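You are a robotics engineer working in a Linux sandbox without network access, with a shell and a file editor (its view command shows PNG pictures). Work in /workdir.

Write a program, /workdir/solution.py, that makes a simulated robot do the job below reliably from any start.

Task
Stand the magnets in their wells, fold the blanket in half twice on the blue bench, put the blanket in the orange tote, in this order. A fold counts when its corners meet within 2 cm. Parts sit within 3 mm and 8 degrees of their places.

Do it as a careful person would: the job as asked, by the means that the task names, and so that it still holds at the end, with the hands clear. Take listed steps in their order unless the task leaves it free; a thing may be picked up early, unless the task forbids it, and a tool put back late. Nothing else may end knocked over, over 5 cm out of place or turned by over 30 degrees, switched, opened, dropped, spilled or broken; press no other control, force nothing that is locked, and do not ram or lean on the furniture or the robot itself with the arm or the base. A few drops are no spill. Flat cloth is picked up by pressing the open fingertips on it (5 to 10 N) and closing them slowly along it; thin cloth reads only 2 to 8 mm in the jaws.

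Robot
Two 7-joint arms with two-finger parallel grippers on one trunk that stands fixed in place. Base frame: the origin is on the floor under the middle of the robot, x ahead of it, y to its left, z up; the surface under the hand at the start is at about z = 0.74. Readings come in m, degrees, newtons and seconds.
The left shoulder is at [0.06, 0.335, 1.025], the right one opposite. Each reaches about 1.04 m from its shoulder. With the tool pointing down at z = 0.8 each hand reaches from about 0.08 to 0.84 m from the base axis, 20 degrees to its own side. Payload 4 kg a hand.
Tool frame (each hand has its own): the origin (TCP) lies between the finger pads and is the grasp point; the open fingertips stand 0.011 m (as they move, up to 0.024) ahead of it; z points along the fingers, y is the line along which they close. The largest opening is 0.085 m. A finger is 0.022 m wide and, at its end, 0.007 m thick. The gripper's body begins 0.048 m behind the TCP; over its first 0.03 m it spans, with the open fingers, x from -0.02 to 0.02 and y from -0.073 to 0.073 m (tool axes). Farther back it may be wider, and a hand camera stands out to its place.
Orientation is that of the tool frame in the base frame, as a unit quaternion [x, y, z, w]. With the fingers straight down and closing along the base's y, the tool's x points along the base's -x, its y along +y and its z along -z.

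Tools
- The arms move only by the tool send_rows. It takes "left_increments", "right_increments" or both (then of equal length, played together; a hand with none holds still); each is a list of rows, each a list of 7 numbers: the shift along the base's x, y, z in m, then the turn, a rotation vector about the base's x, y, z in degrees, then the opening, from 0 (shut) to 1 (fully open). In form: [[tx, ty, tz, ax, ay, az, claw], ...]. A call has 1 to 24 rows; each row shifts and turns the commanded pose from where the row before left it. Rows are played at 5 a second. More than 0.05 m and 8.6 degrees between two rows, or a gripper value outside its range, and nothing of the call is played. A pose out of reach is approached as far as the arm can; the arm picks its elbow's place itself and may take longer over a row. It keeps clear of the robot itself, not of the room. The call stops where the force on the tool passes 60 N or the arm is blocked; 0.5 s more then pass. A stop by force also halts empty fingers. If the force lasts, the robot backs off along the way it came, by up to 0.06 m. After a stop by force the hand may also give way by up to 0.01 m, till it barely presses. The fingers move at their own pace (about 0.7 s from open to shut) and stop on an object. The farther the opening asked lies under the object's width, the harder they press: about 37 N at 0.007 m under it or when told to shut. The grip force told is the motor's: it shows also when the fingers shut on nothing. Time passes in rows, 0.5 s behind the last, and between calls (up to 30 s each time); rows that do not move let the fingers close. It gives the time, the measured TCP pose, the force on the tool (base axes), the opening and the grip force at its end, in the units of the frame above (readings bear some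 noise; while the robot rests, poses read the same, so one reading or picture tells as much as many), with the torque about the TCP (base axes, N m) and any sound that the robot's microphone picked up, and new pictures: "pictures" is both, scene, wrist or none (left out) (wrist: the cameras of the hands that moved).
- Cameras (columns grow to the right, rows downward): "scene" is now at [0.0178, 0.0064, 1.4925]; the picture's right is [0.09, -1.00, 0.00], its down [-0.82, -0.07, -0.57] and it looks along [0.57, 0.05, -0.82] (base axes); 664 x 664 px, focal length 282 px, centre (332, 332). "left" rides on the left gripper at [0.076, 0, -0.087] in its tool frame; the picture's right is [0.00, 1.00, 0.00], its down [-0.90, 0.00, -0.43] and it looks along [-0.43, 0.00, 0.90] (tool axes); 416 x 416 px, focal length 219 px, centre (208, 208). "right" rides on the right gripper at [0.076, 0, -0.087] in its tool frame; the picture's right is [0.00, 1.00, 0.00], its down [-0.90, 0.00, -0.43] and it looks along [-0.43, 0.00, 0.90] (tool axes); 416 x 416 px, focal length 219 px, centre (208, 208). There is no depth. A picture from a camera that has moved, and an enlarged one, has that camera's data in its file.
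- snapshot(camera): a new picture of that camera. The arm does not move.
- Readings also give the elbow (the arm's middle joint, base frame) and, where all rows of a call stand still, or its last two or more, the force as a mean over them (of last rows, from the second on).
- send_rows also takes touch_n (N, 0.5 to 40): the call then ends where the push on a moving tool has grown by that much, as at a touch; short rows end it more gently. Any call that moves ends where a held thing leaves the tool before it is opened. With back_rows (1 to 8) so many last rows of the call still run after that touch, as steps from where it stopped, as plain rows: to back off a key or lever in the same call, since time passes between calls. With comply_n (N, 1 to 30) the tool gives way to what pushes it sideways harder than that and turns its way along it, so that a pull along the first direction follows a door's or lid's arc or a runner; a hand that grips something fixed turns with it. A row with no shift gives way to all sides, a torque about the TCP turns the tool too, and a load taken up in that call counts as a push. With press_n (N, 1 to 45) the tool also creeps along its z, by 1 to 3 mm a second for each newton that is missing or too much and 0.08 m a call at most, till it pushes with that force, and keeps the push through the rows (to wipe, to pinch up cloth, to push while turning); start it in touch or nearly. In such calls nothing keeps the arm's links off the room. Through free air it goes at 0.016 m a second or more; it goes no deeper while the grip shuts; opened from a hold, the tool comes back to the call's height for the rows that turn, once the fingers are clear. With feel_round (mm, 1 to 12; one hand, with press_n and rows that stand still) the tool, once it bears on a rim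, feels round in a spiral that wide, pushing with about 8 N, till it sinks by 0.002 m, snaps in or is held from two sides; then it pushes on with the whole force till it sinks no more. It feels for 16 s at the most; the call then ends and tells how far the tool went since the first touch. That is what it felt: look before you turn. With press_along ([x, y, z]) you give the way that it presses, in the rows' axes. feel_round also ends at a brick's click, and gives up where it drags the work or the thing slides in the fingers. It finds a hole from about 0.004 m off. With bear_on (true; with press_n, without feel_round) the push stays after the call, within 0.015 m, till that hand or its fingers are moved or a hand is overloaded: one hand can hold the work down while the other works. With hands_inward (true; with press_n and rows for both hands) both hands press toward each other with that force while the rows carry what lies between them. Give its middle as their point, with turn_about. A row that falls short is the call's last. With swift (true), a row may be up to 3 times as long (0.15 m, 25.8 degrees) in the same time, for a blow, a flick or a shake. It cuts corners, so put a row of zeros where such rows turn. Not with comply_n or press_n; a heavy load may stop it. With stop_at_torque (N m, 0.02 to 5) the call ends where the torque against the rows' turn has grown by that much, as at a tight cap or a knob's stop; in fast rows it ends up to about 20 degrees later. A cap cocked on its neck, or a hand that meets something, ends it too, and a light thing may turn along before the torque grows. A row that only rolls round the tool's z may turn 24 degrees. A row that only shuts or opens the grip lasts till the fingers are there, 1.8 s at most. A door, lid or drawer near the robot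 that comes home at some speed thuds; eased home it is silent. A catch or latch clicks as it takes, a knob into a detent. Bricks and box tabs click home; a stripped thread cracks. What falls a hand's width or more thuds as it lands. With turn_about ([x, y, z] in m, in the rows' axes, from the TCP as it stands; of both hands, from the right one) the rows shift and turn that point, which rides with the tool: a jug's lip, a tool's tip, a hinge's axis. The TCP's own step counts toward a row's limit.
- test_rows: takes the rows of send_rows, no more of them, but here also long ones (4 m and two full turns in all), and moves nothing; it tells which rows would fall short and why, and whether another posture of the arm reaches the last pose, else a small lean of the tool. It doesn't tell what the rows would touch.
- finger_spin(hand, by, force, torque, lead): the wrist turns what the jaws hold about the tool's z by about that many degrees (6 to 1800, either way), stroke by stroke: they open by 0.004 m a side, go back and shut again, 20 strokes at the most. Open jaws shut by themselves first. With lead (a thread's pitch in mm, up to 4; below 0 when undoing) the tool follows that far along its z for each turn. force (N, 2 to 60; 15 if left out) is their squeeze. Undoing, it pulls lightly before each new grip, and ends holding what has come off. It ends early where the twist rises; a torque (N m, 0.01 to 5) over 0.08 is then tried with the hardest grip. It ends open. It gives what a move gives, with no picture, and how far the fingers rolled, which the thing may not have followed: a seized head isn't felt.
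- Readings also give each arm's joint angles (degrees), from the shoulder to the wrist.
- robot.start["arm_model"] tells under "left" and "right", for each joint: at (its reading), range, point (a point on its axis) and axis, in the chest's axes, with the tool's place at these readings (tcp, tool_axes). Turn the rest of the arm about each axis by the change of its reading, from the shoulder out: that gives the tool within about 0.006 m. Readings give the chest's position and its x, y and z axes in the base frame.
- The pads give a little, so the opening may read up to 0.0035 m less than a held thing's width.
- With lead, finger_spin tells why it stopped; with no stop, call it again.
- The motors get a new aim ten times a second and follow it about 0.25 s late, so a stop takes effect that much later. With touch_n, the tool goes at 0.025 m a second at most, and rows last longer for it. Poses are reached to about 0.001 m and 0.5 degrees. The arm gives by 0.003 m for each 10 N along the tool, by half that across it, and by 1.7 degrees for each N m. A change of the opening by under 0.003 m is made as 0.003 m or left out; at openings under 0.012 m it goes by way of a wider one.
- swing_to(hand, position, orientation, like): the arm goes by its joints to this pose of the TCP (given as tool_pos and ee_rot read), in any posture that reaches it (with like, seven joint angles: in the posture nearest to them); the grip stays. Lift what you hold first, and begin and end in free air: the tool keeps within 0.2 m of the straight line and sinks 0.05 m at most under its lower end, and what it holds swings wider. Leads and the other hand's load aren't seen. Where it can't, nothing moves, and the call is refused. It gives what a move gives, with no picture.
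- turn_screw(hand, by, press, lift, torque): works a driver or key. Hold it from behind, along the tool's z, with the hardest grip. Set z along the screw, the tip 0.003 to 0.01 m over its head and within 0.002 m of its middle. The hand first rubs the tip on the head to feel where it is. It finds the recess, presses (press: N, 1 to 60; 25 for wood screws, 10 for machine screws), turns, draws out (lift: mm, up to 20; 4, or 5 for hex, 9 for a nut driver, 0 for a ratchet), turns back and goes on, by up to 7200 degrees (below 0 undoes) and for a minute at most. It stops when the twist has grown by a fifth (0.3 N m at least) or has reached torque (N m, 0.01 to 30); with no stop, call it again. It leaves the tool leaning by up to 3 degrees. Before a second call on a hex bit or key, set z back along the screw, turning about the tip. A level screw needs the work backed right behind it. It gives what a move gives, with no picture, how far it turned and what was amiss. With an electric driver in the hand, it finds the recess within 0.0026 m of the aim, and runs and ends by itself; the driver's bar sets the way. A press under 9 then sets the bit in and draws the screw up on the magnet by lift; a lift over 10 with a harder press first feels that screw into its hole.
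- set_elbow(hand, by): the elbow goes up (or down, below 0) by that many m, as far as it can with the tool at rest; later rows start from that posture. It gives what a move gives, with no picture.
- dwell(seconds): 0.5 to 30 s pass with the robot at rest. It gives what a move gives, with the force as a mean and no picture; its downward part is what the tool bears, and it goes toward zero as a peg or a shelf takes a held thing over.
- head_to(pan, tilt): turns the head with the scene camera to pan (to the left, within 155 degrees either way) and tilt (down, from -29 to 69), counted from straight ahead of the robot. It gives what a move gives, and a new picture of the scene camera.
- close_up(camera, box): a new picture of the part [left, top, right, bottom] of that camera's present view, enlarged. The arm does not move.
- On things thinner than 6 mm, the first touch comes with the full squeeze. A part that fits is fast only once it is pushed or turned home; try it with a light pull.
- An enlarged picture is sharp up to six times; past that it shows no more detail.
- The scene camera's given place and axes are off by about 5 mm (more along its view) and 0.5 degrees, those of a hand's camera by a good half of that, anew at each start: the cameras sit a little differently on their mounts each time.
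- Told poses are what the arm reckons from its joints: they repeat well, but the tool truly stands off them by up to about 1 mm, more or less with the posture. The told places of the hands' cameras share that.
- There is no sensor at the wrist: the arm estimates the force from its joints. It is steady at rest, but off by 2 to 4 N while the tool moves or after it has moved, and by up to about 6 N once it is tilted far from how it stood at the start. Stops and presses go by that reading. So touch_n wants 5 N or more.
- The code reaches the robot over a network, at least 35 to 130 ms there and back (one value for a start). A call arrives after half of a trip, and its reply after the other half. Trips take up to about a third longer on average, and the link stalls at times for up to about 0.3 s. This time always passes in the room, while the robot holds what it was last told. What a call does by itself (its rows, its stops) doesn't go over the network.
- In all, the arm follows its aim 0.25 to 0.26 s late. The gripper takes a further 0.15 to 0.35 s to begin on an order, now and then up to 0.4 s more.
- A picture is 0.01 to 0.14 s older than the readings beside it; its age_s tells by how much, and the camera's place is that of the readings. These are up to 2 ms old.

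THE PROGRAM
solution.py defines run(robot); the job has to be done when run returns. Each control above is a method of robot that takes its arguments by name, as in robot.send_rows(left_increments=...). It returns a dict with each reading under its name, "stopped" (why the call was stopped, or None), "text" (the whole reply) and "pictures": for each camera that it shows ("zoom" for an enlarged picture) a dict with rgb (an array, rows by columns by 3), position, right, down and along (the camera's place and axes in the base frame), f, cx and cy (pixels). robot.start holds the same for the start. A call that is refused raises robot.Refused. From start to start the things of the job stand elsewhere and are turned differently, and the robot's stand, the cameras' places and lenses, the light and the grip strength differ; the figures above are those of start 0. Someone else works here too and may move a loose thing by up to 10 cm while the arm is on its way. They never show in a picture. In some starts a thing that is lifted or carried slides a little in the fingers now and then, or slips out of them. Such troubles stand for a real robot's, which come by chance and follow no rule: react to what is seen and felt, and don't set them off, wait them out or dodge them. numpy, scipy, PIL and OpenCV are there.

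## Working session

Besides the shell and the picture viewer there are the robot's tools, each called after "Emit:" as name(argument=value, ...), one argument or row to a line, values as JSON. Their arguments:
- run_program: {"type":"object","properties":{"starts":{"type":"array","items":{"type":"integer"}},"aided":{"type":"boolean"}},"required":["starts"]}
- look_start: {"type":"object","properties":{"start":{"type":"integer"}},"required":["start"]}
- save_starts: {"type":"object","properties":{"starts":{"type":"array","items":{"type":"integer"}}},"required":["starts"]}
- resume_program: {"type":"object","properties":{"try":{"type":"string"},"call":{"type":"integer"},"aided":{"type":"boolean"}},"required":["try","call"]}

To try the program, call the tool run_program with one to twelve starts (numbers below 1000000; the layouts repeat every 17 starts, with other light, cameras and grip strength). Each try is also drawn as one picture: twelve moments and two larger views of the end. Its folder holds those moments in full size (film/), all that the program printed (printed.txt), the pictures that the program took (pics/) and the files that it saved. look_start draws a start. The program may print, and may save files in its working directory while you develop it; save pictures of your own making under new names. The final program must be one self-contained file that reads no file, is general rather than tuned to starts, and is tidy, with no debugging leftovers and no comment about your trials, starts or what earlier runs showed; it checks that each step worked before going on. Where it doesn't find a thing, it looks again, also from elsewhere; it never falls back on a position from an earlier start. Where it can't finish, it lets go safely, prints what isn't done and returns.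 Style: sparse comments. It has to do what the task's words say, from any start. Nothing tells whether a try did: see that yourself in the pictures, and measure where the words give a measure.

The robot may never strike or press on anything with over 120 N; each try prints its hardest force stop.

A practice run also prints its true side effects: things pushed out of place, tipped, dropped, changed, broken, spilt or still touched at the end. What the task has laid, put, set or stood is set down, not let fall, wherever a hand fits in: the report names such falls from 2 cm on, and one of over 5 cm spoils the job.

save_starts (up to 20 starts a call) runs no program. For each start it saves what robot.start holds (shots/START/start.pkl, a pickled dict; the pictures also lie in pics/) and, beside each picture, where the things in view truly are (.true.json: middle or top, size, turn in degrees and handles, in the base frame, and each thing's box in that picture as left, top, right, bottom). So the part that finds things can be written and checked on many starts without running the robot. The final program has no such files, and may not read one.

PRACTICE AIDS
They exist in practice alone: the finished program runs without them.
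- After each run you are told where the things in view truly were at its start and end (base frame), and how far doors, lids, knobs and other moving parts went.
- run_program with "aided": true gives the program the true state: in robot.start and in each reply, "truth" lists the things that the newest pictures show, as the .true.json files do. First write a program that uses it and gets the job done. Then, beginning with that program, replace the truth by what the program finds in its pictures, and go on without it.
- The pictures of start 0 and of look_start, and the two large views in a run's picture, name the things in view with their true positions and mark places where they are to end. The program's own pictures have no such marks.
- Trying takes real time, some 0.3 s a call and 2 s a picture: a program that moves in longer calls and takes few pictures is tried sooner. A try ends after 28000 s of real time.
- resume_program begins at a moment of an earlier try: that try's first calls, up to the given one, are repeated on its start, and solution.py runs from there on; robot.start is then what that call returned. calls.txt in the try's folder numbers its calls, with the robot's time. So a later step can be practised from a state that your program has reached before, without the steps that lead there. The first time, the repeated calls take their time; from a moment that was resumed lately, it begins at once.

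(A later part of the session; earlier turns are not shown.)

```bash
cd /workdir && wc -l dev/core.py dev/room.py dev/magnets.py dev/cloth.py dev/main.py && cat dev/t33.py && cat build.sh
```

```text
  549 dev/core.py
  146 dev/room.py
  243 dev/magnets.py
  879 dev/cloth.py
   31 dev/main.py
 1848 total

def run(robot):
    robot = Spy(robot)
    try:
        arms, bench = resumed(robot, (0.62, -0.065))
        b = Blanket(arms, bench, 0.0275)
        arms.reach({}, 'both')
        q = pose([0.555, 0.44, TOP], -90, 0)
        arms.reach({'left': moved(q, 0.05 * UP)})
        arms.go('left', moved(q, -0.008 * UP))
        press = dict(press_n=6, press_along=[0, 0, -1])
        arms.play({'left': [[0] * 6 + [1]] * 3 + [[0, 0.012, 0, 0, 0, 0, 1]] * 8}, **press)
        arms.rise('left')
        arms.reach({}, 'both')
        mid = robot.corners().mean(0) + [0.115, 0, 0]
        f = b.fold_again(Frame(at(mid, TOP), 0.0))
        arms.reach({}, 'both')
        zoom(robot, arms, f.origin)
        state(robot, arms, 'RES fold2', f)
        b.put_away(f)
        arms.reach({}, 'both')
        zoom(robot, arms, b.place().origin, 0.2)
        state(robot, arms, 'RES tote', f)
    except Exception:
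        print(_tb.format_exc())
#!/bin/sh
cat dev/core.py dev/room.py dev/magnets.py dev/cloth.py dev/main.py dev/dbg.py dev/resume.py ${1:-dev/t1.py} > solution.py && python3 -m py_compile solution.py
```

```bash
cd /workdir && cat dev/core.py
```

```text
"""Stand the magnets in their wells, fold the blanket twice, and lay it in the tote."""
import collections
import contextlib
import itertools
import math

import cv2
import numpy as np
from scipy import ndimage, optimize
from scipy.spatial.transform import Rotation

HANDS = ('left', 'right')
SIDE = {'left': 1, 'right': -1}
OTHER = {'left': 'right', 'right': 'left'}
UP = np.array([0.0, 0.0, 1.0])

SHOULDER = {h: np.array([0.06, 0.335 * SIDE[h], 1.025]) for h in HANDS}
UPPER_ARM, FOREARM, WRIST_TO_TIP = 0.421, 0.314, 0.333
TIP = 0.024
STROKE = 0.085
TOP = 0.74
BENCH_TINT = np.array([0.75, 0.91, 1.0])


class Setback(Exception):
    """A step did not work out."""


# ---------------------------------------------------------------- geometry
# A pose is [x, y, z, heading, tilt, bank]: the place of the shut fingertips, the way the hand's
# camera faces, and how far the fingers point from straight down to that way and to its right.

def norm(v):
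    return np.linalg.norm(v, axis=-1)


def unit(v):
    return v / norm(v)[..., None]


def way(degrees):
    a = np.radians(degrees)
    return np.stack([np.cos(a), np.sin(a), np.zeros_like(a)], -1)


def heading(v):
    return np.degrees(np.arctan2(v[..., 1], v[..., 0]))


def wrap(degrees):
    return (degrees + 180) % 360 - 180


def at(p, z):
    q = np.array(p, float)
    q[..., 2] = z
    return q


class Frame:
    """A place and a way on the bench top; several at once if they are arrays."""

    def __init__(self, origin, az):
        self.origin, self.az = origin, np.asarray(az, float)
        self.ahead, self.left = way(az), way(az + 90)

    def __call__(self, ahead, left=0.0, up=0.0):
        return self.origin + ahead * self.ahead + left * self.left + up * UP

    def __getitem__(self, index):
        return Frame(self.origin[index], self.az[index])

    def shifted(self, ahead, up=0.0):
        return Frame(self(ahead, 0, up), self.az)

    def turned(self, by):
        return Frame(self.origin, self.az + by)

    def box(self, length, width):
        return np.array([self(a * length / 2, s * width / 2) for a in (-1, -0.5, 0, 0.5, 1) for s in (-1, -0.5, 0, 0.5, 1)])

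    def local(self, points):
        d = points[..., :3] - self.origin
        return d @ self.ahead, d @ self.left


def grid(centre, radius, cell):
    ticks = np.arange(-radius, radius, cell)
    return centre + np.stack([*np.meshgrid(ticks, ticks, indexing='ij'), np.zeros((len(ticks),) * 2)], -1)


def pose(p, az, tilt, bank=0):
    p = np.asarray(p, float)
    return np.stack(np.broadcast_arrays(p[..., 0], p[..., 1], p[..., 2], az, tilt, bank), -1)


def moved(q, by):
    return q + np.concatenate([by, np.zeros_like(by)], -1)


def axes(q):
    t, b = np.radians(q[..., 4:5]), np.radians(q[..., 5:6])
    f, down = way(q[..., 3]), way(q[..., 3] - 90) * np.sin(b) - UP * np.cos(b)
    x, z = f * np.cos(t) - down * np.sin(t), f * np.sin(t) + down * np.cos(t)
    return x, np.cross(z, x), z


def rolled(q, degrees):
    """The pose turned about the line of its fingers."""
    x, y, z = axes(q)
    y = y * math.cos(math.radians(degrees)) + x * math.sin(math.radians(degrees))
    return posed(q[..., :3], np.cross(y, z), y, z)


def posed(p, x, y, z):
    az = wrap(heading(y) + 90)
    tilt = np.arctan2((z * way(az)).sum(-1), (x * way(az)).sum(-1))
    return pose(p, az, np.degrees(tilt), np.degrees(np.arcsin(y[..., 2])))


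def rotation(q):
    return Rotation.from_matrix(np.stack(axes(q), -1))


def outward(hand, p):
    return heading(p[..., :3] - SHOULDER[hand])


def joints(hand, q):
    """Wrist and raised elbow for a pose."""
    wrist = q[..., :3] - WRIST_TO_TIP * axes(q)[2]
    span = norm(wrist - SHOULDER[hand])[..., None]
    along = (wrist - SHOULDER[hand]) / span
    foot = np.clip((UPPER_ARM ** 2 - FOREARM ** 2 + span ** 2) / (2 * span), 0, UPPER_ARM)
    lift = unit(UP - along[..., 2:] * along)
    return wrist, SHOULDER[hand] + foot * along + np.sqrt(UPPER_ARM ** 2 - foot ** 2) * lift


def posture(hand, q):
    """Rough joint angles for a pose, with the elbow up."""
    wrist, elbow = joints(hand, q)
    az = outward(hand, wrist)
    upper, fore, tool = (math.degrees(math.atan2(v @ way(az), v[2])) % 360
                         for v in (elbow - SHOULDER[hand], wrist - elbow, axes(q)[2]))
    roll = SIDE[hand] * (az - heading(axes(q)[1]) - 90)
    return [float(wrap(a)) for a in (-SIDE[hand] * az, upper, 0, fore - upper, 0, max(wrap(tool - fore), 10), roll)]


def strain(hand, q):
    """0 where the arm is at ease, 1 near the end of a joint's range."""
    wrist, elbow = joints(hand, q)
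    span = norm(wrist - SHOULDER[hand])
    bend = np.degrees(np.arccos(np.clip((unit(wrist - elbow) * axes(q)[2]).sum(-1), -1, 1)))
    turn = np.abs(wrap(q[..., 3] - outward(hand, wrist)))
    lead = ((elbow - SHOULDER[hand]) * way(outward(hand, wrist))).sum(-1)
    parts = [(span - 0.63) / 0.09, (span - 0.7) / 0.01, (0.36 - span) / 0.09, (0.3 - span) / 0.02,
             (bend - 85) / 40, (bend - 108) / 5, (turn - 100) / 50, (0.06 - lead) / 0.08]
    return sum(np.maximum(p, 0) ** 2 for p in parts)


def straightness(hand, q):
    """Grows as the wrist nears its straight posture, where it may flip over."""
    wrist, elbow = joints(hand, q)
    out = way(outward(hand, wrist))
    fore, tool = (np.degrees(np.arctan2((v * out).sum(-1), -v[..., 2])) for v in (wrist - elbow, axes(q)[2]))
    return (np.maximum(20 - (fore - tool), 0) / 50) ** 2


def choices(hand, p, az=None, tilt=25, tilts=(0, 40), swing=0, roll=0):
    """Poses at each point p round the wished heading and tilt, and their costs."""
    p = np.asarray(p, float)
    az = outward(hand, p) if az is None else np.broadcast_to(az, p.shape[:-1])
    grid = np.meshgrid(np.arange(-swing, swing + 1, 15), np.arange(tilts[0], tilts[1] + 1, 10 if roll else 5),
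                       np.arange(-roll, roll + 1, 15))
    turns, leans, rolls = (a.ravel() for a in grid)
    q = pose(p[..., None, :], az[..., None] + turns, leans, rolls)
    return q, strain(hand, q) + straightness(hand, q) + (turns / 150) ** 2 + ((leans - tilt) / 80) ** 2 + (rolls / 45) ** 2


def pick(poses, index):
    return np.take_along_axis(poses, index[..., None, None], -2)[..., 0, :]


def easiest(hand, p, *wishes, **freedom):
    """The least strained of the choices, and its cost."""
    q, cost = choices(hand, p, *wishes, **freedom)
    return pick(q, cost.argmin(-1)), cost.min(-1)


def resting(hand, focus):
    """A pose out of the way of work at a point."""
    p = SHOULDER[hand] + 0.5 * way(outward(hand, focus) + SIDE[hand] * 40)
    return pose(at(p, 1.06), outward(hand, p), 25)


def screened(across, down):
    """How far bearings from a hand's camera lie outside its picture, and how far behind its open fingers."""
    outside = np.maximum(np.maximum(abs(across), -down) - 0.87, down - 0.56)
    return np.maximum(outside, 0), np.clip(np.minimum(down - 0.1, abs(across) - 0.28), 0, 0.1)


def sightings(hand, points):
    """Poses from which the hand's camera shows some points closely and steeply, and their costs."""
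    centre = points.mean(0)
    ups, backs, turns, leans = (a.ravel() for a in np.meshgrid(
        np.arange(0.15, 0.47, 0.035), np.arange(-0.04, 0.29, 0.04), np.arange(-45, 46, 15), np.arange(0, 61, 6)))
    az = outward(hand, centre) + turns
    q = pose(centre + ups[:, None] * UP - backs[:, None] * way(az), az, leans)
    x, y, z = axes(q)
    rays = points[:, None] - (q[:, :3] + 0.076 * x - 0.111 * z)
    depth, across, down = ((rays * axis).sum(-1) for axis in (0.9 * z - 0.43 * x, y, -0.9 * x - 0.43 * z))
    outside, shaded = screened(across / np.maximum(depth, 0.01), down / np.maximum(depth, 0.01))
    blur = (rays ** 2).sum(-1) / -rays[..., 2]
    return q, (strain(hand, q) + straightness(hand, q) + (turns / 120) ** 2
               + 30 * outside.max(0) + 8 * shaded.max(0) + 20 * shaded.mean(0) + 3 * blur.max(0))


def in_reach(hand, q):
    """The pose, drawn back toward the shoulder if it is too far out."""
    wrist = joints(hand, q)[0]
    return moved(q, -max(norm(wrist - SHOULDER[hand]) - 0.7, 0) * way(outward(hand, wrist)))


HAND_BALLS = np.array([  # tool x, tool y, distance behind the tips, radius
    [0, 0, 0.02, 0.022], [0, 0.04, 0.075, 0.03], [0, -0.04, 0.075, 0.03], [0, 0, 0.13, 0.045],
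    [0.076, 0, 0.125, 0.03], [0.06, 0, 0.175, 0.045], [0, 0, 0.2, 0.045], [0, 0, 0.27, 0.045], [0, 0, 0.333, 0.055]])
RADII = np.r_[HAND_BALLS[:, 3], np.full(7, 0.055)]


def balls(hand, q):
    x, y, z = (a[..., None, :] for a in axes(q))
    wrist, elbow = (a[..., None, :] for a in joints(hand, q))
    s = np.array([0.25, 0.5, 0.75, 1.0])[:, None]
    b = HAND_BALLS
    return np.concatenate([q[..., None, :3] + b[:, :1] * x + b[:, 1:2] * y - b[:, 2:3] * z,
                           wrist + s * (elbow - wrist), elbow + s[:3] * (SHOULDER[hand] - elbow)], -2)


def clearance(poses):
    """Free space between the two arms."""
    a, b = (balls(h, poses[h]) for h in HANDS)
    squares = (a * a).sum(-1)[..., :, None] + (b * b).sum(-1)[..., None, :] - 2 * a @ b.swapaxes(-1, -2)
    return (np.sqrt(abs(squares)) - (RADII[:, None] + RADII)).min((-1, -2))


# ---------------------------------------------------------------- pictures

Patch = collections.namedtuple('Patch', 'middle radius roundness points')


def rings(mask):
    """The outlines of a mask's patches as (column, row), largest first."""
    found = cv2.findContours(mask.astype(np.uint8), cv2.RETR_EXTERNAL, cv2.CHAIN_APPROX_NONE)[0]
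    return [ring[:, 0] for ring in sorted(found, key=cv2.contourArea, reverse=True)]


def filled(ring, like):
    return cv2.fillPoly(np.zeros(like.shape, np.uint8), [ring], 1) > 0


class View:
    def __init__(self, picture, gain=1.0, shift=(0, 0, 0), camera=None):
        self.rgb, self.camera = np.asarray(picture['rgb']), camera
        self.axes = np.array([picture['right'], picture['down'], picture['along']], float)
        self.place = np.asarray(picture['position'], float) + shift @ self.axes
        self.f = picture['f']
        self.centre = np.array([picture['cx'], picture['cy']]) - 0.5
        soft = cv2.GaussianBlur(self.rgb.astype(np.float32), (0, 0), 0.8) * gain + 2
        self.r, self.g, self.b = np.moveaxis(soft, -1, 0)

    def pixel(self, points):
        d = (points - self.place) @ self.axes.T
        return self.centre + self.f * d[..., :2] / np.maximum(d[..., 2:], 1e-3)

    def shows(self, points, border=6):
        px = self.pixel(points)
        return ((px > border) & (px < self.rgb.shape[0] - border)).all(-1)

    def unscreened(self, points):
        """Whether a hand's camera sees points past the fingers."""
        across, down = np.moveaxis((self.pixel(points) - self.centre) / self.f, -1, 0)
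        return sum(screened(across, down)) < 0.03

    def ray(self, pixels):
        d = (np.asarray(pixels, float) - self.centre) / self.f
        return d @ self.axes[:2] + self.axes[2]

    def ground(self, pixels, z=TOP):
        ray = self.ray(pixels)
        return self.place + ray * (z - self.place[2]) / np.minimum(ray[..., 2:], -0.05)

    def sample(self, image, points, outside=0.0):
        px = self.pixel(points)
        return ndimage.map_coordinates(image.astype(np.float32), [px[..., 1], px[..., 0]], order=1, cval=outside)

    def yellow(self):
        return (self.b < 0.8 * self.g) & (self.g > 0.73 * self.r) & (self.g < 0.99 * self.r) & (self.r > 35)

    def orange(self):
        return (self.g < 0.7 * self.r) & (self.b < 0.9 * self.g) & (self.r > 60)

    def pale_blue(self):
        tinted = (self.r < 0.84 * self.b) & (self.g > 0.83 * self.b) & (self.g < 0.99 * self.b) & (self.g > 65)
        return tinted & (self.g > 0.68 * np.median(self.g[tinted])) if tinted.any() else tinted

    def deep_blue(self):
        return (self.r < 0.6 * self.b) & (self.g < 0.78 * self.b) & (self.b > 45)

    def patches(self, mask, z):
        """The patches of a mask, laid onto a level."""
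        labels, _ = ndimage.label(mask)
        for pixels in ndimage.value_indices(labels, ignore_value=0).values():
            points = self.ground(np.stack(pixels[::-1], -1), z)
            areas = ((points - self.place) @ self.axes[2]) ** 3 / (self.f ** 2 * (self.place[2] - z))
            middle = np.average(points, 0, areas)
            radius = math.sqrt(abs(areas.sum()) / math.pi)
            yield Patch(middle, radius, radius / max(norm(points - middle).max(), radius), points)

    def white_balance(self):
        """Gains that give the bench, the bluest wide surface, its true tint."""
        lit = np.stack([self.r, self.g, self.b], -1)[(self.g > 60) & (self.b < 250)]
        tint = lit[:, 0] / lit[:, 2]
        gain = BENCH_TINT / np.median(lit[tint < 1.08 * np.percentile(tint, 4)], 0)
        return gain / gain[1]

    def mount_error(self, tcp, turn, gap):
        """How far the camera sits off its told place, from the open fingers' outline; None if that is not clear."""
        pads = tcp + turn.apply([[x, s * gap / 2, z] for s in (-1, 1)
                                 for x, z in ((0.011, 0.011), (-0.011, 0.011), (-0.011, -0.02))])
        px = self.pixel(pads).reshape(2, 3, 2)
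        rows = np.arange(int(px[0, 0, 1]) + 14, int(px[0, 1, 1]) + 26)
        edges = []
        for (column, _), s in zip(px[:, 1], (-1, 1)):
            columns = int(column) + s * np.arange(-14, 28)
            strip = self.rgb[rows[:, None], columns].sum(-1).astype(float)
            level = (strip[:, :4].mean(1) + np.percentile(strip, 15, axis=1)) / 2
            first = np.maximum((strip < level[:, None]).argmax(1), 1)
            light, dark = (strip[np.arange(len(rows)), first + k] for k in (-1, 0))
            edges.append(columns[first] - s * (level - dark) / np.maximum(light - dark, 1))

        def misfit(shift):
            outline = self.pixel(pads - shift @ self.axes).reshape(2, 3, 2)
            return np.concatenate([np.interp(rows, p[:, 1], p[:, 0]) - e for p, e in zip(outline, edges)])

        fit = optimize.least_squares(misfit, np.zeros(3), x_scale=0.001, loss='cauchy', f_scale=0.5)
        return fit.x if np.percentile(abs(fit.fun), 90) < 0.8 else None


# ---------------------------------------------------------------- motion

class Arms:
    def __init__(self, robot):
        self.robot = robot
        self.now = robot.start
        self.claw = {h: 1.0 for h in HANDS}
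        self.gain, self.shift = {}, {}
        scene = View(robot.start['pictures']['scene'])
        self.focus = scene.ground(scene.centre)

    def call(self, name, **arguments):
        try:
            reply = getattr(self.robot, name)(**arguments)
        except self.robot.Refused as refusal:
            raise Setback(f'{name} was refused: {refusal}') from refusal
        if 'left_tool_pos' in reply:
            self.now = reply
        return reply

    def look(self, camera, reply=None):
        """A camera's view, from a reply if it holds one; the camera is calibrated as soon as a view allows it."""
        if not reply or camera not in reply['pictures']:
            reply = self.call('snapshot', camera=camera)
        picture = reply['pictures'][camera]
        if camera not in self.gain:
            self.gain[camera] = View(picture).white_balance()
        if camera in HANDS and camera not in self.shift and reply is self.now and self.gap(camera) > STROKE - 0.0005:
            shift = View(picture).mount_error(self.now[camera + '_tool_pos'], self.turned(camera), self.gap(camera))
            print('shift', camera, shift, self.gain[camera])
            if shift is not None:
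                self.shift[camera] = shift
        return View(picture, self.gain[camera], self.shift.get(camera, (0, 0, 0)), camera)

    def enlarge(self, view, points):
        """The part of the camera's present view that shows some points."""
        px, size = view.pixel(points), len(view.rgb)
        half = np.clip(np.ptp(px, axis=0).max() / 2, size / 12, size / 4)
        middle = np.clip((px.min(0) + px.max(0)) / 2, half, size - half)
        reply = self.call('close_up', camera=view.camera, box=[int(a) for a in (*(middle - half), *(middle + half))])
        return View(reply['pictures']['zoom'], self.gain[view.camera], self.shift.get(view.camera, (0, 0, 0)))

    def gap(self, hand):
        return self.now[hand + '_finger_gap']

    def holds(self, hand):
        return self.claw[hand] == 0 and self.gap(hand) > 0.001

    def turned(self, hand):
        return Rotation.from_quat(self.now[hand + '_ee_rot'])

    def tip(self, hand):
        return np.array(self.now[hand + '_tool_pos']) + self.turned(hand).apply([0, 0, TIP])

    def pose(self, hand):
        return posed(self.tip(hand), *self.turned(hand).as_matrix().T)

    def play(self, rows, pictures='none', **options):
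        count = len(next(iter(rows.values())))
        for i in range(0, count, 24):
            part = {h + '_increments': np.asarray(r[i:i + 24], float).tolist() for h, r in rows.items()}
            reply = self.call('send_rows', pictures=pictures if i + 24 >= count else 'none', **part, **options)
            if reply['stopped']:
                break
        return reply

    def route(self, ways, step=0.045, ease=False):
        """Poses of both hands, row by row, along the given waypoints."""
        knots = {}
        for h, points in ways.items():
            k = np.array([self.pose(h), *points])
            out = outward(h, k)
            k[:, 3] = out + wrap(k[:, 3] - out)
            knots[h] = k
        legs = [np.diff(k, axis=0) for k in knots.values()]
        length = np.max([np.maximum(norm(d[:, :3]) / step, norm(d[:, 3:]) / 7.5) for d in legs], 0)
        marks = np.r_[0, np.cumsum(length + 1e-6)]
        pace = np.ones(math.ceil(marks[-1]))
        if ease and len(pace) > 1:
            pace = np.r_[0.25, 0.6, pace[1:], 0.6, 0.25]
        times = np.r_[0, np.cumsum(pace)] / pace.sum() * marks[-1]
        return {h: np.stack([np.interp(times, marks, k[:, i]) for i in range(6)], 1) for h, k in knots.items()}

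    def room(self, track):
        """Free space between the arms at each row of a route."""
        return clearance({h: track.get(h, self.pose(h)) for h in HANDS})

    def glide(self, ways, step=0.045, rest=0, ease=True, pictures='none', openings=None, close=False, **options):
        """Moves the hands together through their waypoints, and checks that they got there.

        Their openings change to the given ones on the way; `close` is for hands that work side by side.
        """
        track = self.route(ways, step, ease)
        room = self.room(track)
        if close:
            print('room', room.min())
        if room[1:].min() < min(-0.06 * close, room[0] - 0.003):
            raise Setback('the arms would meet')
        rows = {}
        for h, q in track.items():
            turn = Rotation.concatenate([self.turned(h), rotation(q[1:])])
            place = q[:, :3] - turn.apply([0, 0, TIP])
            steps = np.c_[np.diff(place, axis=0), (turn[1:] * turn[:-1].inv()).as_rotvec(degrees=True)]
            steps[:, 3:] /= np.maximum(norm(steps[:, 3:]) / 8.5, 1)[:, None]
            before, self.claw[h] = self.claw[h], (openings or {}).get(h, self.claw[h] * STROKE) / STROKE
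            rows[h] = np.r_[np.c_[steps, np.linspace(before, self.claw[h], len(q))[1:]], np.tile([0] * 6 + [self.claw[h]], (rest, 1))]
        reply = self.play(rows, pictures, **options)
        if not options and any(norm(self.tip(h) - q[-1, :3]) > 0.02 for h, q in track.items()):
            raise Setback('a hand did not get to its place')
        return reply

    def go(self, hand, *points, **options):
        return self.glide({hand: points}, **options)

    def view_from(self, hand, *points, rest=0):
        return self.look(hand, self.go(hand, *points, rest=rest, pictures='wrist'))

    def swing(self, hand, q):
        """Goes by the joints, to a posture with the elbow up and the wrist mid-range."""
        turn = rotation(q)
        self.call('swing_to', hand=hand, position=(q[:3] - turn.apply([0, 0, TIP])).tolist(),
                  orientation=turn.as_quat().tolist(), like=posture(hand, q))
        if norm(self.tip(hand) - q[:3]) > 0.02:
            raise Setback('a hand did not get to its place')

    def at_ease(self, hand):
        angles = self.now[hand + '_joint angles']
        sag = norm(self.now[hand + '_elbow'] - joints(hand, self.pose(hand))[1])
        return sag < 0.12 and angles[5] > 0 and max(abs(angles[2]), abs(angles[4])) < 80

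    def grip(self, hands, opening):
        for h in hands:
            self.claw[h] = min(opening / STROKE, 1.0)
        self.play({h: [[0] * 6 + [self.claw[h]]] for h in hands})

    def rest_pose(self, hand):
        return resting(hand, self.focus)

    def rise(self, *hands, z=0.88):
        low = {h: [in_reach(h, at(self.pose(h), z))] for h in hands if self.tip(h)[2] < z - 0.01}
        if low:
            self.glide(low, close=True)

    def withdraw(self, hand):
        """One hand opens and goes to its rest."""
        if self.claw[hand] < 1:
            self.grip([hand], STROKE)
        self.rise(hand, z=0.92)
        if not self.at_ease(hand):
            self.swing(hand, self.rest_pose(hand))
        elif norm(self.tip(hand) - self.rest_pose(hand)[:3]) > 0.01:
            self.go(hand, self.rest_pose(hand))

    def tight(self, goals):
        """Whether the arms would come close on their direct ways."""
        room = self.room(self.route({h: [goals[h]] for h in HANDS}))
        return room.min() < min(0.04, room[0] - 0.005, room[-1] - 0.005)

    def first(self, goals):
        """The hand that should lead if the two go to their goals one after the other."""
        return max(HANDS, key=lambda h: self.room(self.route(
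            {h: [goals[h]] * 2, OTHER[h]: [self.pose(OTHER[h]), goals[OTHER[h]]]})).clip(max=0.05).min())

    def reach(self, goals, pictures='none'):
        """Takes the open hands to their poses or else their rests; by way of these if they are in each other's way."""
        for h in HANDS:
            self.claw[h] = 1.0
        rests = {h: self.rest_pose(h) for h in HANDS}
        goals = rests | goals
        cramped = [h for h in HANDS if not self.at_ease(h)]
        if cramped or self.tight(goals):
            self.rise(*HANDS)
            leader = self.first(rests)
            for h in (leader, OTHER[leader]):
                (self.swing if h in cramped else self.go)(h, rests[h])
        if self.tight(goals):
            leader = self.first(goals)
            self.go(leader, goals[leader])
        moving = [h for h in HANDS if norm(self.tip(h) - goals[h][:3]) > 0.005 or self.gap(h) < STROKE - 0.003
                  or (self.turned(h).inv() * rotation(goals[h])).magnitude() > 0.03]
        return self.glide({h: [goals[h]] for h in moving or HANDS}, pictures=pictures)

    def view_at(self, hand, q):
        return self.look(hand, self.reach({hand: q}, 'wrist'))

    def overlook(self, points):
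        """A view of some points from above, by the hand that gets it more easily."""
        options = []
        for h in HANDS:
            q, cost = sightings(h, points)
            q, cost = q[cost.argsort()[:200]], np.sort(cost)[:200]
            cost += 5 * (clearance({h: q, OTHER[h]: self.rest_pose(OTHER[h])}) < 0.06)
            options.append((cost.min(), h, q[cost.argmin()]))
        self.rise(*HANDS, z=TOP + 0.08)
        return self.view_at(*min(options)[1:])


def nearer(point):
    """The hand that gets to a point more easily."""
    return min(HANDS, key=lambda h: easiest(h, point, tilts=(0, 40 + 100 * (point[2] - TOP)))[1]
               + 0.2 * norm(point - SHOULDER[h]))
```

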